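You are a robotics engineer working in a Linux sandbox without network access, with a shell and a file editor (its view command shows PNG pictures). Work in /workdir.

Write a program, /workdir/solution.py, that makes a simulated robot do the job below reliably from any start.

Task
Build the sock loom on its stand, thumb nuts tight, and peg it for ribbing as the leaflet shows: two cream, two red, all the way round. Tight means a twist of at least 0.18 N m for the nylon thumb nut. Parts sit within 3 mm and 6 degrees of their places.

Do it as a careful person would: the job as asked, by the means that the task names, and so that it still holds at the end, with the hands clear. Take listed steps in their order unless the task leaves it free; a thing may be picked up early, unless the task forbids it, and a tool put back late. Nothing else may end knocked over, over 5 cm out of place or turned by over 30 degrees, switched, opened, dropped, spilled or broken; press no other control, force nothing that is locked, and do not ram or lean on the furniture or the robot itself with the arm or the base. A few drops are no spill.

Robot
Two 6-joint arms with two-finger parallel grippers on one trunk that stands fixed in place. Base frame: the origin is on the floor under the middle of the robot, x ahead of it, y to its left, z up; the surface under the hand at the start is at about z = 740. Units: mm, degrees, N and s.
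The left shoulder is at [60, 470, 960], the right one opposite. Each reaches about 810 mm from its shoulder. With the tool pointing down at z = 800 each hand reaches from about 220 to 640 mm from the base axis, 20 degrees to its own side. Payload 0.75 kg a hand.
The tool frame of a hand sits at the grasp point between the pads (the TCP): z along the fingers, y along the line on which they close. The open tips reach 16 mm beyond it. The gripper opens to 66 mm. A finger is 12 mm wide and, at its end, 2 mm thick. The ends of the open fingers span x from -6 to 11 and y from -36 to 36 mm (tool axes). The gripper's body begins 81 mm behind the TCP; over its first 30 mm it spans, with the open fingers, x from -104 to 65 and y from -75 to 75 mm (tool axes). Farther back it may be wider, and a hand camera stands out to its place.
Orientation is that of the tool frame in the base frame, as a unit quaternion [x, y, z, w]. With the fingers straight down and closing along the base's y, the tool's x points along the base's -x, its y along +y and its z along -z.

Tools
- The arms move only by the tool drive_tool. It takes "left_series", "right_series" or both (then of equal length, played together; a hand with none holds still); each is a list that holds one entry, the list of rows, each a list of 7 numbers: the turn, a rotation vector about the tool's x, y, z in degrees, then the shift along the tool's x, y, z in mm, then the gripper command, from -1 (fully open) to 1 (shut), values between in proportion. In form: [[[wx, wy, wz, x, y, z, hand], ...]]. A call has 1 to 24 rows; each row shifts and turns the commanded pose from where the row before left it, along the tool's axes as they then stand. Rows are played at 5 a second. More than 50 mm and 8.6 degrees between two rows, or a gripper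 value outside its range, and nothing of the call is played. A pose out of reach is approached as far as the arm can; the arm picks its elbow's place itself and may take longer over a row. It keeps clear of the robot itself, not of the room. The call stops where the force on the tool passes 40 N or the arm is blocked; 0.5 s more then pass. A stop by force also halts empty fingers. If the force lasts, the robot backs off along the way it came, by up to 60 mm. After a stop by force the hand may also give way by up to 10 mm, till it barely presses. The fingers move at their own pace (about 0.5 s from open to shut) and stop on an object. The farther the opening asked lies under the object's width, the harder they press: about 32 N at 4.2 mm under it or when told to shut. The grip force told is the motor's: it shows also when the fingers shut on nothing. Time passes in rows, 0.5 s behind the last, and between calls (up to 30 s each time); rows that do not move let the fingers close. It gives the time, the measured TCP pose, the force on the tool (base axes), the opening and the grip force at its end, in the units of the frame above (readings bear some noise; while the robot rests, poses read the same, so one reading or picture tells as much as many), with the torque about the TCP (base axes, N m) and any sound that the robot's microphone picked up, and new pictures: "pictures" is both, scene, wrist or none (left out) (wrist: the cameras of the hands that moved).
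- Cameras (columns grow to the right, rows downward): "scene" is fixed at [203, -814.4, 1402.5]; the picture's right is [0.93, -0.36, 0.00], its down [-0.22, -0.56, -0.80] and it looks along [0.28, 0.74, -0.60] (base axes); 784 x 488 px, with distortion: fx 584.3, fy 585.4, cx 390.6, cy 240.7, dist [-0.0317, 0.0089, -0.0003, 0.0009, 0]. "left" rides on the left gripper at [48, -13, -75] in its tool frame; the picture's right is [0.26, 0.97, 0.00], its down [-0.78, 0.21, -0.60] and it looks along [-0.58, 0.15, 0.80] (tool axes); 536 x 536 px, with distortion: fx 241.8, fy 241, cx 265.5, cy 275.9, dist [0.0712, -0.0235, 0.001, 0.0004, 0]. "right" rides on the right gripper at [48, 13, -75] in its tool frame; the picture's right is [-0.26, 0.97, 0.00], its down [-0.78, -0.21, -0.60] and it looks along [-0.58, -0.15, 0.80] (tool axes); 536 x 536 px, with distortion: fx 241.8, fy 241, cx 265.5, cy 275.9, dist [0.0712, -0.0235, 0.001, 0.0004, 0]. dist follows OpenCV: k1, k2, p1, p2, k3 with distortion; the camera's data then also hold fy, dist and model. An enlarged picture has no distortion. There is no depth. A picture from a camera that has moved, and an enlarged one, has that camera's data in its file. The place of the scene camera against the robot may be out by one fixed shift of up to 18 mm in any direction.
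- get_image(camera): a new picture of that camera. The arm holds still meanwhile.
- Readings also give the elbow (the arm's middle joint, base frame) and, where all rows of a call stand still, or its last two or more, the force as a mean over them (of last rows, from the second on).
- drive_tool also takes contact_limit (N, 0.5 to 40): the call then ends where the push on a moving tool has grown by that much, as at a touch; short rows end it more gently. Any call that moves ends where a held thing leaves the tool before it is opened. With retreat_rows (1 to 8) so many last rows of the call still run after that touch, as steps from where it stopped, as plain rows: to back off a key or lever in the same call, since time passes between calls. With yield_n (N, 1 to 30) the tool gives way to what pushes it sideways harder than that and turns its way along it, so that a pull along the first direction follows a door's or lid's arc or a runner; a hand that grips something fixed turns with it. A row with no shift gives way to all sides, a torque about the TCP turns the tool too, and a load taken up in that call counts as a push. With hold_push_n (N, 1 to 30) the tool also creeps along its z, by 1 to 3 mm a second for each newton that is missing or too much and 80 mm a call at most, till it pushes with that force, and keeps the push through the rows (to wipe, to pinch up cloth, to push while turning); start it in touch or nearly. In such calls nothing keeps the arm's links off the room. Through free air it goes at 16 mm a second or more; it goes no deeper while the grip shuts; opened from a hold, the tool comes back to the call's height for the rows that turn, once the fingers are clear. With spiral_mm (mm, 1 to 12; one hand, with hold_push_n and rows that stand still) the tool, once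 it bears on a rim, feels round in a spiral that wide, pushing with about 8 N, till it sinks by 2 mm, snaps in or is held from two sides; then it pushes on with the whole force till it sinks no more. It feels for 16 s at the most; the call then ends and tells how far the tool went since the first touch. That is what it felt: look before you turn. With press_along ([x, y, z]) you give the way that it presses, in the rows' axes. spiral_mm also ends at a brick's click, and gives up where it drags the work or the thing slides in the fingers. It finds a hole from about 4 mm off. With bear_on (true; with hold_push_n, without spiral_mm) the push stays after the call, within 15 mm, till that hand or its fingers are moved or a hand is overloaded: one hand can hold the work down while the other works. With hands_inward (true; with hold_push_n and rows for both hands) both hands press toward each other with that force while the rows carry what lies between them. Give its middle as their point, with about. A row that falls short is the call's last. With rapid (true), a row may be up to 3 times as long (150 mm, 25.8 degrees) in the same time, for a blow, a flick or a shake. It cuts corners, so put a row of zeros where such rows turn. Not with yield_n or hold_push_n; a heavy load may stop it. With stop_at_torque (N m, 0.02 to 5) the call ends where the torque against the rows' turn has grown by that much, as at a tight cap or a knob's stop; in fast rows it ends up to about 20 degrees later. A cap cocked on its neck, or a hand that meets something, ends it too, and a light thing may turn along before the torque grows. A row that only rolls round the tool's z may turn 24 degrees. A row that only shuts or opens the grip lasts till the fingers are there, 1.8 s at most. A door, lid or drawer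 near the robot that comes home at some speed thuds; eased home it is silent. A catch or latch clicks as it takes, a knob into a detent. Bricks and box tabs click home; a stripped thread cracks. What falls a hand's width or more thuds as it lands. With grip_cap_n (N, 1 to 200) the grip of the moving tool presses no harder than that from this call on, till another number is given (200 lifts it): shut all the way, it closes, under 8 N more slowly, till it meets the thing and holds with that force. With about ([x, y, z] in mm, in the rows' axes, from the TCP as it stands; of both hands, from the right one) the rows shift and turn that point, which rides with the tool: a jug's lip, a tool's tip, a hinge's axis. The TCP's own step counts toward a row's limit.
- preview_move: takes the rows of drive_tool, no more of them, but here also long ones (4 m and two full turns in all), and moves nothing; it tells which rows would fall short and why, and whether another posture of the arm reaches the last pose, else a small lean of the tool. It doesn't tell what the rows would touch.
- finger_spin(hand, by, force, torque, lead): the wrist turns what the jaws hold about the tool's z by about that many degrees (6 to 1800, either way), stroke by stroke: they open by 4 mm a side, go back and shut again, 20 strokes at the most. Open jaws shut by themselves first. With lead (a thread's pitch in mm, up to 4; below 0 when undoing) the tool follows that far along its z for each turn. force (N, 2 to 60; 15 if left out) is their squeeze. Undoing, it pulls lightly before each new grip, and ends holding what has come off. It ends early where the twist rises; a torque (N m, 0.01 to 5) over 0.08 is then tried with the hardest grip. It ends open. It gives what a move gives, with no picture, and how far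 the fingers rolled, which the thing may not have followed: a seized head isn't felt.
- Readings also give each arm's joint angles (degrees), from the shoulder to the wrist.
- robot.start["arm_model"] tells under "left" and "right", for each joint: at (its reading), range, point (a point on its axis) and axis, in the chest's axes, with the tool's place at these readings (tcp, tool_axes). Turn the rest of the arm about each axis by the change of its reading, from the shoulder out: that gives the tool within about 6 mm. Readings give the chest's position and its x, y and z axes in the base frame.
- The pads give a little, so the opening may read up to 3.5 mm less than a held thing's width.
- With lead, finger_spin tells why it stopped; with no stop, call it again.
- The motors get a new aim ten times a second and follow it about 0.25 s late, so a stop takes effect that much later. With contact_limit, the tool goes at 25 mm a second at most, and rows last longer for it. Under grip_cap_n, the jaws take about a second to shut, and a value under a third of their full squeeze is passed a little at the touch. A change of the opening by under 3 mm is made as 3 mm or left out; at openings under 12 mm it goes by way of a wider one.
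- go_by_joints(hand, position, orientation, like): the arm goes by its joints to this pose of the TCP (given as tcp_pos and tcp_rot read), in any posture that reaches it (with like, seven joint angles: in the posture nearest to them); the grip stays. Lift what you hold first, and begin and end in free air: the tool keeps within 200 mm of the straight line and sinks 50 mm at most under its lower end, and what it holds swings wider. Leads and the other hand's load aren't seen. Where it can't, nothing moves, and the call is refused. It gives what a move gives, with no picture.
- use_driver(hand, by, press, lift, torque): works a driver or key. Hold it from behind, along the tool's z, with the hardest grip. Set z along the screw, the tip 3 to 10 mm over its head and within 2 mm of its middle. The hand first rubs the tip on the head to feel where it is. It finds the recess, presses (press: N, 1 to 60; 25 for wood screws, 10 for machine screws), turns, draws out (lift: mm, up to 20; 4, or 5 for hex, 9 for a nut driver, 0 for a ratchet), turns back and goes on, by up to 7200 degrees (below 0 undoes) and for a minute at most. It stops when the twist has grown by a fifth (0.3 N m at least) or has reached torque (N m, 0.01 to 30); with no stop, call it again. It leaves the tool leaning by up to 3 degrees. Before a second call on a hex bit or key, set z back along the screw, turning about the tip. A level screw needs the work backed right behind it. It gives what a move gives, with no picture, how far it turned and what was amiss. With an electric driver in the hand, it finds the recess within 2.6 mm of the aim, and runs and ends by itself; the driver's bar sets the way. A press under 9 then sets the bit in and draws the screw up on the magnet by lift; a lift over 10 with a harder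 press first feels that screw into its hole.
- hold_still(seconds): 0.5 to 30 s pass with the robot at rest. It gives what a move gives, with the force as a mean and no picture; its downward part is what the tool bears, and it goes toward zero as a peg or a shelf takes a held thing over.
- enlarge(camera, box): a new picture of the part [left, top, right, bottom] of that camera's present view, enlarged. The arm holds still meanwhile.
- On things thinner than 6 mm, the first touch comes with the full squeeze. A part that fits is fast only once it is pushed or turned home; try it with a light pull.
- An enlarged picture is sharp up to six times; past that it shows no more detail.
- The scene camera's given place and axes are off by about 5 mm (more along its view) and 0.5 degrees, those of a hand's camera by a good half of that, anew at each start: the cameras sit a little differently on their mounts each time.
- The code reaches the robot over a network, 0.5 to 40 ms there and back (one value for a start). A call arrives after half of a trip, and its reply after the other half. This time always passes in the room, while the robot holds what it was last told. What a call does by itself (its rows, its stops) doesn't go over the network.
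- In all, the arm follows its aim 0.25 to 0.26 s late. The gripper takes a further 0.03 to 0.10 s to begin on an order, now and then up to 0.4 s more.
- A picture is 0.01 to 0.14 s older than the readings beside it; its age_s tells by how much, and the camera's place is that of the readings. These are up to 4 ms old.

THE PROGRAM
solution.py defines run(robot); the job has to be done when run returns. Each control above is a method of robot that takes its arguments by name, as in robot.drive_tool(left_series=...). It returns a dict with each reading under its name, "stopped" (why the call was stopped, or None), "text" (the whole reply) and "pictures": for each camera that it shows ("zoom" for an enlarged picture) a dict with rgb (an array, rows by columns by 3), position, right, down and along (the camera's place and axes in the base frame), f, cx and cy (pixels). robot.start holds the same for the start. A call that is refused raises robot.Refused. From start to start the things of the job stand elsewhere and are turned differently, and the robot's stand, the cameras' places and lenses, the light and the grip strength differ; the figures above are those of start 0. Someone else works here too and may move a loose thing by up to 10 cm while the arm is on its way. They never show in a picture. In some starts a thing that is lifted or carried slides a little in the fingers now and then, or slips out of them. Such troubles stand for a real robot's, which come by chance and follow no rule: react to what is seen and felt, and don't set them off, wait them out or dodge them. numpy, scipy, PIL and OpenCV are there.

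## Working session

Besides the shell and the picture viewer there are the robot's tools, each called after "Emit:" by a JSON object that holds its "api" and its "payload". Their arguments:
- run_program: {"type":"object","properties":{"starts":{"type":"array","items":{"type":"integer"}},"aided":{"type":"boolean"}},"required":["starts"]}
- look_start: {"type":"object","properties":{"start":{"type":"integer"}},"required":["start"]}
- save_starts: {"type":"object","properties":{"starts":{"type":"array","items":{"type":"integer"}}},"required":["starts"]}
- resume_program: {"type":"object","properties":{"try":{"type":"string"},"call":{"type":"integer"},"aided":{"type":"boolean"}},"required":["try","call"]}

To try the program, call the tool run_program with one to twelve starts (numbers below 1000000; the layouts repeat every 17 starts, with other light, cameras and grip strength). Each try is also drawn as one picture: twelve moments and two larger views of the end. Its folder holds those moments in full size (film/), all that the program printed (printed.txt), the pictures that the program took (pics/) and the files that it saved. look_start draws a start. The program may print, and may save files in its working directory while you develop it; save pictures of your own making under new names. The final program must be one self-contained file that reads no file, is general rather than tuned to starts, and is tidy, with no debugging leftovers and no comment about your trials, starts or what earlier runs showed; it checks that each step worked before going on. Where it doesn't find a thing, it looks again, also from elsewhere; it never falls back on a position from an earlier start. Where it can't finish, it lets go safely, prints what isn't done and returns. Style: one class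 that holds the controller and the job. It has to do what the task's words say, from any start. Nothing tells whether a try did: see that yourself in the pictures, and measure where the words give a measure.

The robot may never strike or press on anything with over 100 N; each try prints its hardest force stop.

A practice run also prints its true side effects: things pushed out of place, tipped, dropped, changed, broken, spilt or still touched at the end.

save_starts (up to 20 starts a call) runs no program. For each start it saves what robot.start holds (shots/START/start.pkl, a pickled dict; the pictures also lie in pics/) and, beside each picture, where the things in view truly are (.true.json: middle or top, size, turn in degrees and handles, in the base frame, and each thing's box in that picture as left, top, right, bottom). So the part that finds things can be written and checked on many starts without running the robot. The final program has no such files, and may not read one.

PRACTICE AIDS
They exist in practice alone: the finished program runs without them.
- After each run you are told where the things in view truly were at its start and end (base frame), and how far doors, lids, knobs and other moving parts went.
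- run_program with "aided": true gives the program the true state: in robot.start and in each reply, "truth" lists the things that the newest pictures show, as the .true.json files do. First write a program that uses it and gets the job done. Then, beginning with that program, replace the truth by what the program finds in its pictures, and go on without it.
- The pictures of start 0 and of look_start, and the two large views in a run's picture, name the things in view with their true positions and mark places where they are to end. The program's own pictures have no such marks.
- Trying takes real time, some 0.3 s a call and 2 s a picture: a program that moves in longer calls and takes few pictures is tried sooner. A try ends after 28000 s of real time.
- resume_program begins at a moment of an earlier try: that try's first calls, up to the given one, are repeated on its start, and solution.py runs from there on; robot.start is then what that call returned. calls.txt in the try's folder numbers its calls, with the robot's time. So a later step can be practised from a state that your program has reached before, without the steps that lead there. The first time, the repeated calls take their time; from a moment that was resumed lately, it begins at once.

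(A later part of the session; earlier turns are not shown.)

```bash
cd /workdir; cat src/k_class.py
```

```text
# ---------------------------------------------------------------- the robot and the job

OPEN = 66.0
PITCH, SNUG, TIGHT = 1.0, 0.25, 0.38
SAG = np.array([0, -1.3, -0.5, 0, 0, 0])
FRICTION = np.array([0.28, 0.75, 0.35, 0.1, 0.1, 0.15])
WHOLE_VIEW, TOP_HALVES = (70, 0, 466, 396), ((0, 0, 290, 290), (246, 0, 536, 290))
CALIBRATION_LOOKS = ((0, 20, 0, 340), (0, 20, 70, 290), (50, 30, 0, 280), (0, 40, 0, 320),
                     (-50, 30, 0, 280), (0, 20, -70, 290), (0, 15, 0, 190))


class Trouble(Exception):
    """A step did not work."""


def make_seat(shape, place, hosts=(), colour=None):
    """A part's place in the loom, in the stand's frame; once filled it stands for that part."""
    return SimpleNamespace(shape=shape, place=place, hosts=hosts, colour=colour, pose=None, play=np.zeros(2),
                           filled=False, tight=False)


def leaflet_steps():
    """The seats of each step: bars, rails, nuts, cream pegs, red pegs."""
    bars = {y: make_seat(BAR, shift(0, 70 * y, 18) @ turn(2, -90 * y)) for y in (1, -1)}
    rails = {x: make_seat(RAIL, shift(36 * x, 0, 28), list(bars.values())) for x in (1, -1)}
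    nuts = [make_seat(NUT, shift(36 * x, 76 * y, 48), [bars[y]], "white") for x in rails for y in bars]
    pegs = [[make_seat(PEG, shift(36 * x, along * y, 34), [rails[x]], colour) for x in rails for along in (12, 36)]
            + [make_seat(PEG, shift(12 * x, -58 * y, 33), [bars[-y]], colour) for x in rails]
            for colour, y in (("cream", 1), ("red", -1))]
    return [list(bars.values()), list(rails.values()), nuts, *pegs]


class LoomBuilder:
    def __init__(self, robot):
        self.robot = robot
        self.readings = robot.start
        self.aim = {hand: read_pose(robot.start, hand) for hand in SIDE}
        self.stated_mount = {hand: inv(self.aim[hand]) @ camera_pose(robot.start["pictures"][hand]) for hand in SIDE}
        self.lens = {hand: [robot.start["pictures"][hand][key] for key in ("f", "cx", "cy")] for hand in SIDE}
        self.mount = dict(self.stated_mount)
        self.offset = {hand: np.zeros(6) for hand in SIDE}
        self.sag = {hand: SAG for hand in SIDE}
        self.opening = {hand: OPEN for hand in SIDE}
        self.mat_tint = {hand: np.zeros(2, np.float32) for hand in SIDE}
        self.adrift, self.parked = set(), set()
        self.stand, self.holder, self.held = make_part(STAND, None), None, None
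        self.steps = leaflet_steps()
        self.loose, self.sightings = [], []
        self.ground = np.full((MAP_AREA[3] - MAP_AREA[2], MAP_AREA[1] - MAP_AREA[0]), MAT, np.float32)
        self.area = None

    # ------------------------------------------------------------ what is where

    def seats(self):
        return [seat for step in self.steps for seat in step]

    def loom(self):
        """The stand and the parts that are in place on it."""
        return [self.stand] + [seat for seat in self.seats() if seat.filled]

    def things(self, but=()):
        """All parts that are known to lie on the table."""
        return [part for part in self.loom() + [self.holder] + self.loose
                if part is not None and part.pose is not None and not any(part is other for other in but)]

    def place_loom(self, pose):
        """Takes the stand to be at this pose, and lays out the seats on it, each off by the play of its hosts."""
        self.stand.pose = pose
        for seat in self.seats():
            if seat.hosts and not (seat.filled and seat.shape is RAIL):
                seat.play = np.mean([host.play for host in seat.hosts], 0)
            seat.pose = pose @ shift(*seat.play) @ seat.place

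    # ------------------------------------------------------------ moving

    def joints(self, hand):
        """The true joint angles."""
        return read_joints(self.readings, hand) + self.offset[hand]

    def tool(self, hand):
        """The true pose of the tool."""
        return forward(hand, self.joints(hand))[0]

    def aimed(self, hand):
        """The true joint angles that the motors aim at."""
        return backward(hand, self.aim[hand]) + self.offset[hand]

    def play(self, hand, path, **options):
        """Aims the motors at the joint angles of the path, a row for each step."""
        rows, last, stops = [], self.aim[hand], np.array([self.aimed(hand), *path]) - self.offset[hand]
        if not np.isfinite(stops).all():
            raise Trouble("a pose is out of reach")
        for a, b in zip(stops, stops[1:]):
            step = change_between(last, forward(hand, b)[0])
            count = 1 + int(max(np.linalg.norm(step[:3]) / 46, np.linalg.norm(step[3:]) / 8))
            for pose in forward(hand, np.linspace(a, b, count + 1)[1:])[0]:
                step = change_between(np.eye(4), inv(last) @ pose)
                rows.append(([*step[3:].tolist(), *step[:3].tolist(), 1 - self.opening[hand] / 33], pose))
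                last = pose
        self.parked.discard(hand)
        for first in range(0, len(rows), 24):
            batch = rows[first:first + 24]
            self.readings = self.robot.drive_tool(**{hand + "_series": [[row for row, _ in batch]]}, **options)
            self.aim[hand] = batch[-1][1]
            if self.readings["stopped"]:
                self.aim[hand] = read_pose(self.readings, hand)
                self.adrift.add(hand)
                raise Trouble(self.readings["stopped"])

    def follow(self, hand, path, learn=0.7):
        """Takes the joints along the path, allowing for their sag and friction, and learns the sag anew."""
        way, aims = np.zeros(6), []
        for before, q in zip([self.joints(hand), *path], path):
            way = np.where(abs(q - before) > 0.1 / len(path), np.sign(q - before), way)
            aims.append(q + self.sag[hand] + FRICTION * way)
        self.play(hand, aims)
        sag = self.sag[hand] + learn * np.array([1, 1, 1, 0.5, 0.5, 0.5]) * (path[-1] - self.joints(hand))
        self.sag[hand] = np.clip(sag, SAG - 2, SAG + 2)

    def slide(self, hand, pose, pace=8.0, learn=0.7):
        """Moves the tool straight to the pose, at up to pace mm a row."""
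        start = self.tool(hand)
        change = change_between(start, pose)
        count = int(np.ceil(max(np.linalg.norm(change[:3]) / pace, np.linalg.norm(change[3:]) / 5))) + 1
        stride = np.minimum(np.arange(count)[::-1] + 1, 2)
        self.follow(hand, backward(hand, np.array([nudged(start, change * done)
                                                   for done in np.cumsum(stride) / stride.sum()])), learn)

    def travel(self, hand, goal):
        """Moves by the joints to those angles, high enough to clear everything, with the other arm out of the way."""
        if hand in self.adrift:
            self.sag[hand], self.aim[hand] = SAG, forward(hand, self.joints(hand) + SAG - self.offset[hand])[0]
            self.readings = self.robot.go_by_joints(hand=hand, position=self.aim[hand][:3, 3].tolist(),
                                                    orientation=Rotation.from_matrix(self.aim[hand][:3, :3]).as_quat().tolist())
            self.adrift.remove(hand)
        if not np.isfinite(goal).all():
            raise Trouble("a pose is out of reach")
        start, points = self.joints(hand), gripper_points(self.readings[hand + "_width"])
        if self.held:
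            points = np.vstack([points, carried(self.held.pose, lattice(*self.held.shape.boxes[0]))])
        heights = cv2.dilate(height_map(self.ground, self.things()), np.ones((25, 25)))
        for lift in range(0, 31, 2):
            ends = np.array([start, goal]) - [0, lift, 0, 0, 0, 0]
            if headroom(heights, carried(forward(hand, np.linspace(*ends, 40))[0], points)).min() > 15:
                break
        else:
            raise Trouble("there is no free way")
        fine = np.vstack([np.linspace(a, b, 20, endpoint=False) for a, b in zip([start, *ends], [*ends, goal])] + [goal])
        poses = forward(hand, fine)[0]
        steps = change_between(poses[:-1], poses[1:])
        pace = np.repeat([20, 32 if self.held else 42, 20], 20)
        done = np.r_[0, np.cumsum(np.maximum(np.linalg.norm(steps[:, :3], axis=1) / pace,
                                             np.linalg.norm(steps[:, 3:], axis=1) / 7) + 1e-9)]
        count = int(np.ceil(done[-1])) + 1
        stride = np.minimum(np.minimum(np.arange(count), np.arange(count)[::-1]) + 1, 2)
        marks = np.cumsum(stride) / stride.sum() * done[-1]
        self.follow(hand, np.transpose([np.interp(marks, done, joint) for joint in fine.T]))

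    def park(self, hand):
        if hand not in self.parked:
            side = SIDE[hand]
            self.travel(hand, backward(hand, shift(330, -470 * side, 1010) @ turn(2, 10 * side) @ DOWN))
            self.parked.add(hand)

    def reach(self, hand, pose):
        """Brings the tool to the pose, after parking the other arm."""
        self.park("left" if hand == "right" else "right")
        self.travel(hand, backward(hand, pose))

    def set_opening(self, hand, opening):
        if opening != self.opening[hand]:
            self.opening[hand] = opening
            self.play(hand, [self.aimed(hand)])

    def rise(self, hand, height=HOVER):
        """Lifts the tool straight up, as far as the arm reaches."""
        for lift in np.linspace(height, 0, 7):
            pose = shift(z=lift) @ self.tool(hand)
            if backward(hand, pose)[2] > 16:
                return self.slide(hand, pose, 10, 0.3)

    # ------------------------------------------------------------ looking

    def look(self, hand, box):
        picture = self.robot.enlarge(camera=hand, box=[int(edge) for edge in box])["pictures"]["zoom"]
        tool = self.tool(hand)
        view = make_view(picture, tool @ self.mount[hand], tool, self.readings[hand + "_width"])
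        view.hand, view.motors, view.mat_tint = hand, read_joints(self.readings, hand), self.mat_tint[hand]
        return view

    def look_at(self, hand, parts, margin):
        """A view of the parts and that many mm around them."""
        f, *centre = self.lens[hand]
        points = np.vstack([carried(part.pose, lattice(*(part.shape.boxes[0] + [[-margin, -margin, 0], [margin, margin, 0]]), 300))
                            for part in parts])
        pixels = project(SimpleNamespace(camera=self.tool(hand) @ self.mount[hand], f=f, centre=centre), points)[0]
        low, high = np.clip([pixels.min(0) - 8, pixels.max(0) + 8], 0, 536)
        size = max(*(high - low), 120)
        corner = np.clip((low + high - size) / 2, 0, 536 - size)
        return self.look(hand, [*corner, *(corner + size)])

    def face(self, hand, spot, bearing, tilt, roll, distance, low=11):
        """Brings the camera to that distance from the spot, which it then sees clear of the fingers."""
        for more in range(0, 40, 3):
            pose = (shift(*spot) @ turn(2, bearing) @ turn(1, -tilt - more) @ DOWN @ turn(2, roll)
                    @ shift(*(turn(1, -low)[:3, 2] * -distance - self.mount[hand][:3, 3])))
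            if np.isfinite(posture_cost(hand, pose)):
                self.reach(hand, pose)
                return True
        return False

    def find_stand(self, view, area):
        """The stand's pose in a view whose camera may be some degrees off, or None."""
        plain, doubt, fits = against_mat(view), [20, 20, 10, 3, 3, 5], []
        for pose, _ in wooden_candidates(STAND, [plain], area, MAT, 5, step=4, headings=np.arange(-45, 46, 3.0)):
            pose = fit(STAND, pose, [plain], doubt, reaches=(25, 20, 15, 10, 6, 3)).pose
            fits.append(fit(STAND, pose, [view], doubt, reaches=(2.5, 2, 1.5, 1, 1)))
        best = max(fits, key=lambda result: result.share * (result.count > 250))
        return best.pose if best.share > 0.75 and best.count > 250 else None

    def calibrate(self):
        """Finds the stand and, from views of it, the errors of the joints and the cameras, and the mat's tint."""
        for hand, side in SIDE.items():
            for x, y in ((435, 20), (500, 20), (370, 20), (435, 150), (435, -110)) * 2:
                self.face(hand, (x, y, MAT), 0, 5, -15 * side, 400)
                place = self.find_stand(self.look(hand, (0, 0, 536, 536)), (200, 700, -300, 340))
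                if place is not None:
                    break
            else:
                raise Trouble("the stand is not to be seen")
            x, y, _ = place[:3, 3]
            self.stand.pose = shift(x, y, MAT) @ turn(2, heading(place))
            outward, tints = np.degrees(np.arctan2(y - SHOULDER[hand][1], x - SHOULDER[hand][0])), []
            for swing, tilt, roll, distance in CALIBRATION_LOOKS:
                if self.face(hand, (x, y, MAT + 20), outward + swing, tilt, roll, distance):
                    view = self.look(hand, WHOLE_VIEW)
                    pose = self.find_stand(view, (x - 200, x + 200, y - 220, y + 220))
                    if pose is not None:
                        self.note_sighting(view, self.stand, pose)
                        around = project(view, carried(pose, frame(112, -130, 130, 0)[:, :3]))[0][None]
                        tints.append(sample(tint(view.rgb), around)[sample(view.free, around, cv2.INTER_NEAREST) > 0])
            if len(tints) < 3:
                raise Trouble("the stand is seen too seldom")
            self.mat_tint[hand] = np.median(np.vstack(tints), axis=0)
        self.adjust([self.stand])

    def note_sighting(self, view, part, start):
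        """Keeps a part's pose as one picture tells it, with the weight that this deserves."""
        seen = fit(part.shape, start, [view], [5, 5, 5, 2, 2, 2], self.things(but=[part]), (3, 2, 1, 1))
        if seen.share > 0.75 and seen.count > 100:
            spread = 4 * inv(seen.information + 1e-3 * np.eye(6)) + np.diag(np.repeat([0.35, 0.08], 3) ** 2)
            self.sightings.append(SimpleNamespace(hand=view.hand, motors=view.motors, part=part,
                                                  pose=inv(view.camera) @ seen.pose,
                                                  weight=np.linalg.cholesky(inv(spread)).T))

    def adjust(self, parts):
        """Finds the joints' offsets, the cameras' mounts and the parts' places that suit all sightings."""
        doubt = np.r_[[1.5, 1.5, 1.5, 3, 2, 5, 3, 3, 3, 0.4, 0.4, 0.4] * 2, [50, 50, 0.5, 10] * len(parts)]

        def unpack(x):
            arms = {hand: (x[12 * i:][:6], nudged(self.stated_mount[hand], x[12 * i + 6:][:6]))
                    for i, hand in enumerate(SIDE)}
            return arms, [shift(dx, dy, MAT + dz) @ shift(*part.pose[:2, 3]) @ turn(2, heading(part.pose) + spin)
                          for part, (dx, dy, dz, spin) in zip(parts, x[24:].reshape(-1, 4))]

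        def misses(x):
            arms, poses = unpack(x)
            found = [x / doubt]
            for hand, (offset, mount) in arms.items():
                seen = [s for s in self.sightings if s.hand == hand]
                told = forward(hand, np.array([s.motors for s in seen]) + offset)[0] @ mount @ [s.pose for s in seen]
                truly = np.array([poses[[id(part) for part in parts].index(id(s.part))] for s in seen])
                found.append(([s.weight for s in seen] @ change_between(truly, told)[..., None]).ravel())
            return np.concatenate(found)

        x = least_squares(misses, np.zeros(len(doubt)), loss="soft_l1").x
        arms, poses = unpack(least_squares(misses, x, loss="cauchy", f_scale=2).x)
        for hand, (offset, mount) in arms.items():
            self.offset[hand], self.mount[hand] = offset, mount
        for part, pose in zip(parts, poses):
            part.pose = pose

    def survey_views(self, hand):
        """Pictures of the hand's half of the table from several places."""
        side, views = SIDE[hand], []
        x, y, _ = self.stand.pose[:3, 3]
        for ahead, aside, tilt in ((-130, 400, 0), (-20, 400, 5), (80, 400, 15), (170, 400, 25),
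                                   (170, 130, 25), (80, 130, 15), (-20, 130, 5), (-130, 130, 0)):
            if self.face(hand, (x + ahead, y - side * aside, MAT), 0, tilt, -15 * side, 330, low=2):
                views += [self.look(hand, box) for box in TOP_HALVES]
        return views

    def measure_loom(self, view, seat, hiding):
        """Brings the loom's pose and the play of the seat's hosts up to date, so that the seat is just where it shows."""
        wood = [part for part in self.loom() if part.shape.profile is None]
        seen = locate(make_part(joined(wood), self.stand.pose), [view], hiding + self.things(but=wood), (5, 5, 4, 0.5, 0.5, 2))
        if seen.share < 0.6 or seen.count < 60:
            raise Trouble("the loom is not where it was")
        self.place_loom(seen.pose)
        for host in seat.hosts:
            own = fit(host.shape, host.pose, [view], (0.7, 0.7, 0.1, 0.1, 0.1, 0.3), hiding + self.things(but=[host]), (1.5, 1, 0.7))
            if own.share > 0.6 and own.count > 40:
                host.play = np.clip((inv(seen.pose) @ own.pose - host.place)[:2, 3], -2, 2)
        pivot = shift(*seat.place[:3, 3])
        self.place_loom(levelled(seen.pose @ pivot) @ inv(pivot))

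    def measure_held(self, hand, view):
        """Brings the held part's pose in the tool's frame up to date, from all views of it since it last slid."""
        held, view = self.held, altered(view, camera=self.mount[hand], free=view.between)
        swing = 2 if held.shape.profile is None else 6
        starts = [shift(3.5, 0, 9) @ turn(1, angle * swing) @ shift(x - 3.5, 0, z - 9) @ held.pose
                  for angle in (0, 2, -2, 4, -4) for x, z in ((0, 0), (0, 5), (4, 0), (-4, 0))]
        doubt = (2, 0.7, 2, 1, swing / 2, 1)
        seen = best_fit(held.shape, starts, [view], doubt)
        (before, depth), (now, _) = (project(view, carried(pose, held.shape.boxes[0])) for pose in (held.pose, seen.pose))
        if seen.share > 0.6 and (np.linalg.norm(now - before, axis=1) * depth / view.f).max() > 1.5:
            held.pose, held.views = seen.pose, []
        held.views = held.views[-3:] + [view]
        seen = fit(held.shape, held.pose, held.views, doubt, reaches=(1.5, 1, 0.7, 0.5))
        say('    held', len(held.views), round(seen.share, 2), np.round(change_between(held.pose, seen.pose), 1))
        if seen.share < 0.45:
            raise Trouble(f"the {held.shape.name} is not as it should be in the fingers")
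        held.pose = seen.pose

    # ------------------------------------------------------------ taking and leaving

    def take(self, part, move):
        """Finds the part again from close by, grips it and lifts it."""
        hand, shape = move.hand, part.shape
        self.reach(hand, shift(z=HOVER) @ part.pose @ move.take)
        self.set_opening(hand, OPEN)
        for _ in range(2):
            seen = locate(part, [self.look_at(hand, [part], 20)], self.things(but=[part]), (4, 4, 2.5, 0.7, 0.7, 5))
            if seen.share > 0.6:
                break
            self.slide(hand, self.tool(hand) @ shift(15, 0, -10))
        else:
            raise Trouble(f"the {shape.name} is not where it was")
        part.pose = seen.pose
        goal = part.pose @ move.take
        self.opening[hand] = shape.opening
        self.slide(hand, shift(z=40) @ goal)
        self.slide(hand, shift(z=22) @ goal)
        self.settle(hand, goal)
        self.set_opening(hand, 0)
        self.loose = [other for other in self.loose if other is not part]
        if not shape.width - 6 < self.readings[hand + "_width"] < shape.width + 1.5:
            raise Trouble(f"the fingers missed the {shape.name}")
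        self.held = make_part(shape, inv(move.leave), part.colour)
        self.rise(hand)

    def settle(self, hand, pose, within=1.5):
        """Slides to the pose, and again while the tool is still off it."""
        for _ in range(3):
            self.slide(hand, pose, 6)
            if np.linalg.norm(self.tool(hand)[:3, 3] - pose[:3, 3]) < within:
                break

    def over_seat(self, hand, seat, height):
        """The tool's pose that holds the part that high over the seat."""
        return shift(z=height) @ seat.pose @ inv(self.held.pose)

    def height_over(self, hand, seat):
        return (self.tool(hand) @ self.held.pose)[2, 3] - seat.pose[2, 3]

    def sight(self, hand, seat):
        """Measures the held part and its seat in one picture."""
        held = make_part(seat.shape, self.tool(hand) @ self.held.pose)
        view = self.look_at(hand, [held, seat], 30)
        self.measure_loom(view, seat, [self.measure_held(hand, view)])
```

```bash
cd /workdir; cat src/l_job.py src/z_dev.py; cat dev/mk.sh dev/m.py dev/st.py dev/sf.py
```

```text
    def lower_into(self, hand, seat):
        """Lowers the held part past the seat's rim; where it lands on the rim, lifts it and aims anew."""
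        entry = seat.shape.entry
        for attempt in range(10):
            self.slide(hand, self.over_seat(hand, seat, entry + 8))
            if attempt % 2 == 0:
                self.sight(hand, seat)
            self.settle(hand, self.over_seat(hand, seat, entry + 4), 1.0)
            self.slide(hand, self.over_seat(hand, seat, entry - 6), 3, learn=0)
            if self.height_over(hand, seat) < entry - 3 or seat.shape is NUT:
                return
        raise Trouble(f"the {seat.shape.name} does not go in")

    def push_home(self, hand, seat):
        for beyond in (4, 9, 16):
            self.slide(hand, self.over_seat(hand, seat, -beyond), 5, learn=0)
            if self.height_over(hand, seat) < 1.2:
                break

    def let_go(self, hand):
        """Takes the push off the held part, opens the fingers a little and lifts them clear."""
        shape, self.held = self.held.shape, None
        self.follow(hand, [self.joints(hand)], learn=0)
        self.set_opening(hand, shape.opening)
        self.rise(hand)

    def swing(self, hand, nut, hold, start, end, learn=0.0):
        """Turns the tool clockwise about the nut, from one angle to the other; gives the twist that it then feels."""
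        angles = np.linspace(start, end, 2 + int(abs(end - start) / 7.5))[1:]
        self.follow(hand, backward(hand, nut.pose @ turn(2, -angles) @ hold), learn)
        return self.readings[hand + "_torque"][2]

    def tighten(self, seat):
        """Runs a nut down its stud, stroke by stroke and in ever smaller steps, till it holds against the twist."""
        nut = make_part(NUT, shift(z=NUT.entry - 2) @ seat.pose)
        cost = grip_costs(NUT, seat.pose, self.maps_without([seat]))
        lengths = stroke_lengths(cost)
        best = np.unravel_index((lengths - 6 * np.minimum(cost, 99)).argmax(), cost.shape)
        hand, hold, length = list(SIDE)[best[0]], NUT.spins[best[2]] @ NUT.grips[best[1]], lengths[best]
        say('TIGHTEN', hand, best, length)
        if length < 30:
            raise Trouble("there is no room to turn a nut")
        self.opening[hand] = NUT.opening
        self.reach(hand, shift(z=HOVER) @ seat.pose @ hold)
        self.slide(hand, shift(z=20) @ nut.pose @ hold)
        turned, seen_at, twists = 0, -360, [0, 0]
        while not seat.tight:
            if turned > 9 * 360:
                raise Trouble("a nut does not get tight")
            if turned - seen_at > 250:
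                seen = locate(nut, [self.look_at(hand, [nut], 10)], self.things(but=[seat]), (3, 3, 3, 0.3, 0.3, 0))
                if seen.share < 0.6:
                    raise Trouble("a nut is not on its stud")
                nut.pose, seen_at = shift(*(seen.pose - nut.pose)[:3, 3]) @ nut.pose, turned
            self.settle(hand, nut.pose @ hold)
            self.set_opening(hand, 0)
            angle = 0; n0=len(twists)
            while angle < length and not seat.tight:
                step = min(6 if max(twists[-2:]) > SNUG else 22, length - angle)
                nut.pose = shift(z=-PITCH * step / 360) @ nut.pose
                twists.append(self.swing(hand, nut, hold, angle, angle + step))
                angle, turned = angle + step, turned + step
                seat.tight = twists[-1] > TIGHT and twists[-2] > SNUG
            say(self.robot.n, 'stroke', turned, 'z', round(nut.pose[2, 3] - seat.pose[2, 3], 1), np.int32(np.array(twists[n0:])*100), self.readings[hand + '_width'])
            self.set_opening(hand, NUT.opening)
            if not seat.tight:
                self.swing(hand, nut, hold, angle, 0, learn=0.5)
        self.rise(hand)
        return hand

    def confirm(self, hand, seat):
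        """Checks that the part sits in its seat."""
        self.set_opening(hand, OPEN)
        view = self.look_at(hand, [seat], 30)
        self.measure_loom(view, seat, [seat])
        seen = locate(seat, [view], self.things(but=[seat]), (2, 2, 3, 3, 3, 3))
        return seen

    def maps_without(self, parts):
        return swollen(height_map(self.ground, self.things(but=parts)))

    def rests(self, shape):
        """Free places where a part can be put down to be gripped anew."""
        x, y, z = self.stand.pose[:3, 3]
        spots = [(x - 128, aside) for aside in range(-160, 161, 40)]
        spots += [(x + ahead, y + aside) for ahead in (-60, 20) for aside in (-200, 200)]
        ways = [turn(2, angle) @ getattr(shape, "lying", np.eye(4)) for angle in range(0, 360, 45)]
        poses = [shift(*spot, z) @ way for spot in spots for way in ways + [np.eye(4)] * (shape is NUT)]
        heights = height_map(self.ground, self.things())
        uneven = cv2.morphologyEx(heights, cv2.MORPH_GRADIENT, disc(9)) + abs(heights - z) > 4
        free = [SimpleNamespace(shape=shape, pose=pose, hosts=None, cost=4 * (lean(pose) > 45)) for pose in poses
                if not uneven[cells(carried(pose, lattice(*shape.boxes[0])))].any()]
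        if shape is PEG and self.holder:
            holes = [self.holder.pose @ shift(x, y, HOLDER.level - TENON) for x, y, _ in HOLDER.holes]
            free += [SimpleNamespace(shape=PEG, pose=pose, hosts=[self.holder], cost=2) for pose in holes
                     if not nearby(self.loose, pose, 18)]
        return free

    def choose(self, seat):
        """The first move toward filling the seat."""
        parts = [part for part in self.loose if part.shape is seat.shape and part.colour == seat.colour]
        return first_move(parts, seat, self.rests(seat.shape), self.maps_without)


import pickle, time, base64, zlib, traceback
np.set_printoptions(precision=2,suppress=True,linewidth=170)
class Spy:
    def __init__(s,robot,n=0): s._r=robot; s.start=robot.start; s.Refused=robot.Refused; s.log=[]; s.n=n
    def __getattr__(s,name):
        f=getattr(s._r,name)
        def g(**k):
            r=f(**k); s.n+=1
            s.log.append(dict(n=s.n,name=name,args=k,res={a:b for a,b in r.items() if a!='pictures'})); return r
        return g
LOG=open('log.txt','w')
def say(*a): print(*a,file=LOG,flush=True)
SHAPES={s.name:s for s in (STAND,BAR,RAIL,HOLDER,PEG,NUT)}
import io
class Pk(pickle.Pickler):
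    def persistent_id(s,o): return o.name if any(o is v for v in SHAPES.values()) else None
class Un(pickle.Unpickler):
    def persistent_load(s,n): return SHAPES[n]
def pdump(o):
    f=io.BytesIO(); Pk(f).dump(o); return f.getvalue()
def pload(b): return Un(io.BytesIO(b)).load()
FITS=[]
_best_fit=best_fit
def best_fit(shape,starts,views,doubt,others=()):
    r=_best_fit(shape,starts,views,doubt,others); ch=change_between(starts[0],r.pose); held=views[0].free is views[0].between
    say(f'    fit {"held " if held else ""}{shape.name} v{views[0].n} {r.share:.2f}/{r.count}',np.round(ch,1))
    T=views[0].toolpose if held else np.eye(4)
    FITS.append((views[0].n,shape,T@starts[0],T@r.pose,[make_part(o.shape,o.pose) for o in others],doubt,held or None)); return r
class Dev(LoomBuilder):
    def __init__(s,robot,state=None,n=0):
        if state is None: super().__init__(Spy(robot))
        else:
            st=pload(zlib.decompress(base64.b85decode(state))); vars(s).update(st)
            s.robot=Spy(robot,st.get('ncall',n)); s.readings=robot.start
        s.views=[]; s.trace=[]
    def look(s,hand,box):
        v=super().look(hand,box); v.truth=s.robot.log[-1]['res'].get('truth'); v.n=s.robot.n; v.toolpose=s.tool(hand)
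        s.views.append(SimpleNamespace(**{k:a for k,a in vars(v).items() if k not in('tone','likeness','rgb','free','between')},tool=s.tool(hand),width=s.readings[hand+'_width'],
            png=cv2.imencode('.png',v.rgb)[1])); return v
    def play(s,hand,path,**o):
        try: super().play(hand,path,**o)
        except Trouble as e: say('STOP',s.robot.n,e); raise
        r=s.readings; s.trace.append((s.robot.n,hand,s.aimed(hand),s.joints(hand),r[hand+'_wrist_force'],r[hand+'_torque'],s.sag[hand]))
    def slide(s,h,pose,*a,**k):
        super().slide(h,pose,*a,**k); s.tell(h,'slide',pose)
    def tell(s,h,tag,target=None):
        r=s.readings
        say(f'{s.robot.n} {tag} t={r["time"]:.0f} z={s.tool(h)[2,3]:.1f} F',np.round(r[h+'_wrist_force']),'w',r[h+'_width'],'' if target is None else np.round(change_between(target,s.tool(h)),1))
    def extra(s):
        say('   >',' | '.join(l for l in s.readings['text'].split('\n') if not l.startswith(('left_','right_','chest','time','truth','left joints','right joints')))[:700])
    def state(s): return {k:a for k,a in vars(s).items() if k not in('robot','views','trace','readings')}|dict(ncall=s.robot.n)
    def checkpoint(s):
        open(f'ck{s.robot.n}.pkl','wb').write(zlib.compress(pdump(s.state()))); say('CHECKPOINT',s.robot.n)
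    def dump(s,name='dump.pkl'):
        open(name,'wb').write(zlib.compress(pdump(s.state()|dict(log=s.robot.log,views=s.views,trace=s.trace,fits=FITS,readings={k:v for k,v in s.readings.items() if k!='pictures'})),1))
#!/bin/sh
cd /workdir; cat src/[a-y]_*.py src/z_dev.py "$@" > solution.py; python3 -c "import ast;ast.parse(open('/workdir/solution.py').read())"
import sys,glob,pickle,json,time; sys.path.insert(0,'/workdir/dev')
open('/workdir/out/all.py','w').write(''.join(open(_f).read() for _f in sorted(glob.glob('/workdir/src/[a-y]_*.py')))); exec(compile(open('/workdir/out/all.py').read(),'/workdir/out/all.py','exec'))
from mont import mont
np.set_printoptions(precision=2,suppress=True,linewidth=170)
def overlay(view,items,others=(),sc=1,im=None):
    if im is None: im=cv2.resize(view.rgb[:,:,::-1],None,fx=sc,fy=sc,interpolation=cv2.INTER_CUBIC)
    for shape,pose,*col in items:
        for p in visible_edges(view,shape,pose,others)[1]:
            cv2.circle(im,tuple(int(a) for a in np.round(((p+.5)*sc-.5)*8)),6,col[0] if col else (0,255,255),-1,cv2.LINE_AA,3)
    return im
def undist(p):
    K=np.array([[p['f'],0,p['cx']],[0,p['fy'],p['cy']],[0,0,1]]); N=K.copy(); N[1,1]=p['f']
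    return dict(p,rgb=cv2.undistort(p['rgb'],K,np.array(p['dist'],float),None,N))
def load(path):
    D=SimpleNamespace(**pickle.load(open(f'/workdir/runs/{path}/dump.pkl','rb')))
    for v in D.views: v.outlines_only=False; v.likeness={}; v.tone=cv2.GaussianBlur(v.rgb.astype(np.float32)+25,(0,0),0.8)
    return D
def alltruth(D):
    out={}
    for l in D.log:
        for t in l['res'].get('truth') or []: out[(t['name'],tuple(t['centre']))]=t
    return list(out.values())
def load2(s):
    D=load(f'009_start{s}')
    for v in D.views: v.camera=forward(v.hand,v.motors+D.offset[v.hand])[0]@D.mount[v.hand]
    T=alltruth(D); A=[];B=[]
    for t in T:
        if t['name'] in('loom rail','loom cross bar'):
            p=min(D.parts[2:],key=lambda p:np.linalg.norm(p.pose[:2,3]-t['centre'][:2])); A.append(t['centre'][:2]);B.append(p.pose[:2,3])
    M=cv2.estimateAffinePartial2D(np.array(A,'f4'),np.array(B,'f4'),method=cv2.LMEDS)[0]
    for t in T: t['xy']=M@np.r_[t['centre'][:2],1]
    D.T=T; D.V=D.views[D.nsurvey:]
    for h in SIDE:
        M=np.vstack([sample(tint(v.rgb),px)[0][sample(v.free,px,0)[0]>0] for v in D.views[:D.nsurvey] if v.hand==h for px in [project(v,carried(D.stand.pose,frame(112,-130,130,0)[:,:3]))[0][None]]])
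        for v in D.views:
            if v.hand==h: v.mat_tint=np.median(M,0)
    for p,sh in zip(D.parts,(STAND,HOLDER,RAIL,RAIL,BAR,BAR)): p.shape=sh; p.colour=None
    return D
import io,zlib
SHAPES={s.name:s for s in (STAND,BAR,RAIL,HOLDER,PEG,NUT)}
class Pk(pickle.Pickler):
    def persistent_id(s,o): return o.name if any(o is v for v in SHAPES.values()) else None
class Un(pickle.Unpickler):
    def persistent_load(s,n): return SHAPES[n]
def wake(v,D=None):
    if not hasattr(v,'tool'):
        v.tool=forward(v.hand,v.motors+D.offset[v.hand])[0]; v.width=[l for l in D.log if l['n']==v.n-1][0]['res'][v.hand+'_width']
    w=make_view(dict(rgb=cv2.imdecode(v.png,-1),f=v.f,cx=v.centre[0],cy=v.centre[1]),v.camera,v.tool,v.width)
    return SimpleNamespace(**(vars(v)|vars(w)))
def load3(path,name='dump.pkl'):
    D=SimpleNamespace(**Un(io.BytesIO(zlib.decompress(open(f'/workdir/runs/{path}/{name}','rb').read()))).load())
    D.view=lambda n: wake([v for v in D.views if v.n==n][0],D)
    return D
def showfits(D,ns,cols=3,scale=.6):
    ims=[]
    for n in ns:
        v=D.view(n); im=v.rgb[:,:,::-1].copy()
        for f in D.fits:
            if f[0]==n: overlay(v if f[6] is None else altered(v,free=v.between),[(f[1],f[3],(0,255,255) if f[6] is None else (255,128,0))],f[4],im=im)
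        ims.append(im)
    mont(ims,cols,scale=scale,labels=ns)
def builder(path):
    b=LoomBuilder.__new__(LoomBuilder); vars(b).update(Un(io.BytesIO(zlib.decompress(open('/workdir/runs/'+path,'rb').read()))).load()); return b
import sys,base64
print('STATE=%r'%base64.b85encode(open(sys.argv[1],'rb').read()))
exec(open('/workdir/dev/m.py').read())
showfits(load3(sys.argv[1]),[int(a) for a in sys.argv[4:]],int(sys.argv[2]),float(sys.argv[3]))
```

```bash
cd /workdir; cat dev/x2.py dev/x3.py dev/x5.py dev/c8.py dev/d3.py dev/d4.py dev/d8.py; cat dev/mont.py
```

```text
def run(robot):
    b=X(robot,STATE); h='left'
    try:
        P=shift(434,40,870)@turn(2,-45)@turn(1,-15)@DOWN
        b.grip(h,0); b.go(h,P); b.line(h,shift(z=-10)@P,3)
        for j,st,n in ((4,.06,18),(3,.06,18),(2,.08,20),(1,.12,18),(0,.06,16)):
            c=b.aimed(h); q0=b.joints(h); e=np.eye(6)[j]
            for sg in (1,-1):
                L=[]
                for k in range(n):
                    c=c+sg*st*e; q=b.joints(h); b.play(h,[c]); L.append(b.joints(h)-q)
                L=np.array(L); say(j,sg,st,np.round(L[:,j]*100).astype(int),'others',np.round(100*abs(L).max(0)).astype(int))
            b.play(h,[c+e*DEAD[j]])
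    except Exception: say(traceback.format_exc())
    finally: b.dump()
def bring(b,seat):
    m=b.choose(seat); part=m.part; h=m.hand
    say('MOVE',part.shape.name,part.pose[:3,3],'->',seat.pose[:3,3],h,round(m.cost,1),'grip',m.take[:3,3],'tilt',round(180-lean(m.take)))
    b.take(part,m); b.reach(h,b.over_seat(h,seat,HOVER)); b.sight(h,seat); return h
def run(robot):
    b=Dev(robot,STATE)
    try:
        b.loose=[p for p in b.loose if lean(p.pose)<30]
        for seat in b.steps[0][::-1]+b.steps[1]:
            h=bring(b,seat); b.lower_into(h,seat); b.push_home(h,seat); say('height',b.height_over(h,seat)); b.let_go(h)
            r=b.confirm(h,seat); seat.pose=r.pose; seat.filled=True; b.place_loom(b.stand.pose); b.checkpoint()
        seat=b.steps[2][2]; h=bring(b,seat); b.checkpoint()
    except Exception: say(traceback.format_exc())
    finally: b.dump()
def bring(b,seat):
    m=b.choose(seat); part=m.part; h=m.hand
    say('MOVE',part.shape.name,part.pose[:3,3],'->',m.seat.pose[:3,3],h,round(m.cost,1),'grip',m.take[:3,3],'tilt',round(180-lean(m.take)))
    b.take(part,m); b.reach(h,b.over_seat(h,seat,HOVER)); b.sight(h,seat); return h
def run(robot):
    b=Dev(robot,STATE); sl=Dev.slide; Dev.slide=LoomBuilder.slide; Dev.rests=lambda s,x:[]
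    for s in b.seats(): s.play=np.zeros(2)
    b.place_loom(levelled(b.stand.pose))
    try:
        gc=globals()['grip_costs']
        seat=b.steps[2][3]
        h=bring(b,seat); b.lower_into(h,seat); say('height',b.height_over(h,seat),change_between(seat.pose,b.tool(h)@b.held.pose))
        b.swing(h,make_part(NUT,shift(z=4)@seat.pose),inv(b.held.pose),0,60); say('height',b.height_over(h,seat)); b.let_go(h)
        seat.filled=True
        globals()['grip_costs']=lambda *a: gc(*a)+np.array([0,np.inf])[:,None,None]+np.where(np.arange(11)==2,0,np.inf)[:,None]
        h=b.tighten(seat); globals()['grip_costs']=gc
        r=b.confirm(h,seat); b.checkpoint(); Dev.slide=sl
        for seat in b.steps[3][1::-1]+b.steps[3][4:5]:
            h=bring(b,seat); b.checkpoint(); b.lower_into(h,seat); b.push_home(h,seat); say('height',b.height_over(h,seat)); b.let_go(h)
            r=b.confirm(h,seat); seat.filled=True; b.checkpoint()
    except Exception: say(traceback.format_exc())
    finally: b.dump()
exec(open('/workdir/dev/m.py').read())
ims=[]
for s in map(int,sys.argv[1:]):
    D=load2(s); V=D.V; t=time.time(); z=D.stand.pose[2,3]+.7
    ground,area=ground_map(V,z); known=[D.stand]; t1=time.time()-t
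    for sh,n in ((HOLDER,1),(RAIL,2),(BAR,2)): known+=find_wooden(sh,n,V,area,z,known)
    print(s,area-np.repeat(D.stand.pose[:2,3],2),len(known),[round(lean(p.pose),1) for p in known],round(t1,1),round(time.time()-t,1))
    wood=list(known)
    for sh,col,n in ((NUT,'white',4),(PEG,'red',6),(PEG,'cream',6)):
        C=find_round(sh,col,V,area,ground,known,n); o=''; acc=[]
        for p in C:
            if overlap(p,acc+known): continue
            acc.append(p); c=carried(p.pose,[(0,0,26.5 if sh is PEG else 8)])[0]
            t_=min(D.T,key=lambda t:np.linalg.norm(t['xy']-c[:2])); d=np.linalg.norm(t_['xy']-c[:2])
            o+=f" {p.marks[0]*100:.0f}/{p.marks[1]*100:.0f}{'L' if lean(p.pose)>30 else ''}"+(f":{t_['name'][0]}{d:.0f}z{c[2]-t_['centre'][2]:.0f}" if d<12 else f"?({c[0]:.0f},{c[1]:.0f})")
        print('  ',col,o,round(time.time()-t,1)); known+=acc[:n]
    H=height_map(ground,known); ims.append(np.ascontiguousarray(np.uint8(np.clip((H-730)*2.5,0,255)).T[::-1,::-1]))
mont(ims,3,scale=.35,out=f'/workdir/out/a{sys.argv[1]}.png')
# builds a state for resuming 009_startS after the survey
exec(open('/workdir/dev/m.py').read())
import base64
s=int(sys.argv[1]); D=load2(s); V=D.V; z=D.stand.pose[2,3]+.7
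b=LoomBuilder(SimpleNamespace(start=pickle.load(open(f'/workdir/shots/{s}/start.pkl','rb'))))
b.aim,b.mount,b.offset=D.aim,D.mount,D.offset
b.mat_tint={h:[v.mat_tint for v in V if v.hand==h][0] for h in SIDE}
b.stand.pose=D.stand.pose; b.place_loom(D.stand.pose)
b.ground,b.area=ground_map(V,z); known=[b.stand]
for sh,n in ((HOLDER,1),(RAIL,2),(BAR,2)): known+=find_wooden(sh,n,V,b.area,z,known)
for sh,col,n in ((NUT,'white',4),(PEG,'red',6),(PEG,'cream',6)):
    acc=[]
    for p in find_round(sh,col,V,b.area,b.ground,known,n):
        if not overlap(p,acc+known) and p.marks[0]>.5 and p.marks[1]>.5: acc.append(p)
    known+=acc[:n]
b.holder,b.loose=known[1],known[2:]
for p in b.loose: print(p.shape.name,p.colour,p.pose[:3,3],round(lean(p.pose)),file=sys.stderr)
b.parked={'left','right'}; b.adrift={'left','right'}
f=io.BytesIO(); Pk(f).dump({k:a for k,a in vars(b).items() if k not in('robot','readings')}|dict(ncall=len(D.log)))
print('STATE=%r'%base64.b85encode(zlib.compress(f.getvalue())))
exec(open('/workdir/dev/m.py').read())
import base64
exec(open('/workdir/dev/state.py').read())
b=LoomBuilder.__new__(LoomBuilder); vars(b).update(Un(io.BytesIO(zlib.decompress(base64.b85decode(STATE)))).load())
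b.loose=[p for p in b.loose if lean(p.pose)<30]
for seat in b.seats():
    t=time.time(); m=b.choose(seat); part=m.part
    T=m.seat.pose@m.leave
    print(part.shape.name,part.pose[:3,3],'->',seat.pose[:3,3],'' if m.seat is seat else m.seat.pose[:3,3],m.hand,round(m.cost,1),'grip',m.take[:3,3],'tilt',round(180-lean(m.take)),backward(m.hand,T).round(),round(time.time()-t,1))
    b.loose=[p for p in b.loose if p is not part]; seat.filled=True
exec(open('/workdir/dev/m.py').read())
for s in map(int,sys.argv[1:]):
    D=load2(s); V=D.V; z=D.stand.pose[2,3]+.7
    ground,area=ground_map(V,z); H=height_map(ground,D.parts); o=''
    for t in D.T:
        if t['name']=='knit peg':
            P=shift(*t['xy'],t['centre'][2]-26.5)
            if t['centre'][2]<760: continue
            body=carried(P,[(0,0,z) for z in range(20,51,3)]); A=[]
            for v in V:
                px=project(v,body)[0]; k=shown_points(v,body,px,D.parts)
                if len(k): A.append(np.c_[sample(tint(v.rgb),px[None])[0]-v.mat_tint,sample(v.tone,px[None])[0][:,1]][k])
            A=np.vstack(A); o+=' '+'%.2f,%.2f,%d'%tuple(np.median(A,0))+'(%.2f,%.2f)'%tuple(np.diff(np.percentile(A[:,:2],[20,80],axis=0),axis=0)[0]/2)
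    W=[]
    for p in D.parts[1:4]:
        body=carried(p.pose,[(8,y,20) for y in range(-100,101,10)])
        A=np.vstack([np.c_[sample(tint(v.rgb),px[None])[0]-v.mat_tint,sample(v.tone,px[None])[0][:,1]][shown_points(v,body,px,[])] for v in V for px in [project(v,body)[0]]]); W.append('%.2f,%.2f,%d'%tuple(np.median(A,0)))
    print(s,o,'| wood',*W[:2],V[-1].mat_tint)
import cv2,numpy as np,sys
def mont(ims,cols,out='/workdir/out/a.png',scale=1.0,labels=None):
    ims=[cv2.imread(i) if isinstance(i,str) else i for i in ims]
    ims=[cv2.resize(i,None,fx=scale,fy=scale,interpolation=cv2.INTER_AREA) if scale!=1 else i for i in ims]
    H=max(i.shape[0] for i in ims);W=max(i.shape[1] for i in ims)
    rows=(len(ims)+cols-1)//cols
    M=np.zeros((H*rows,W*cols,3),np.uint8)
    for k,i in enumerate(ims):
        if i.ndim==2: i=cv2.cvtColor(i,cv2.COLOR_GRAY2BGR)
        i=i.copy()
        if labels: cv2.putText(i,str(labels[k]),(4,16),0,0.55,(0,255,255),2)
        M[k//cols*H:k//cols*H+i.shape[0],k%cols*W:k%cols*W+i.shape[1]]=i
    cv2.imwrite(out,M)
if __name__=='__main__':
    mont(sys.argv[3:],int(sys.argv[1]),scale=float(sys.argv[2]),labels=[a.split('/')[-1][:-4] for a in sys.argv[3:]])
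```

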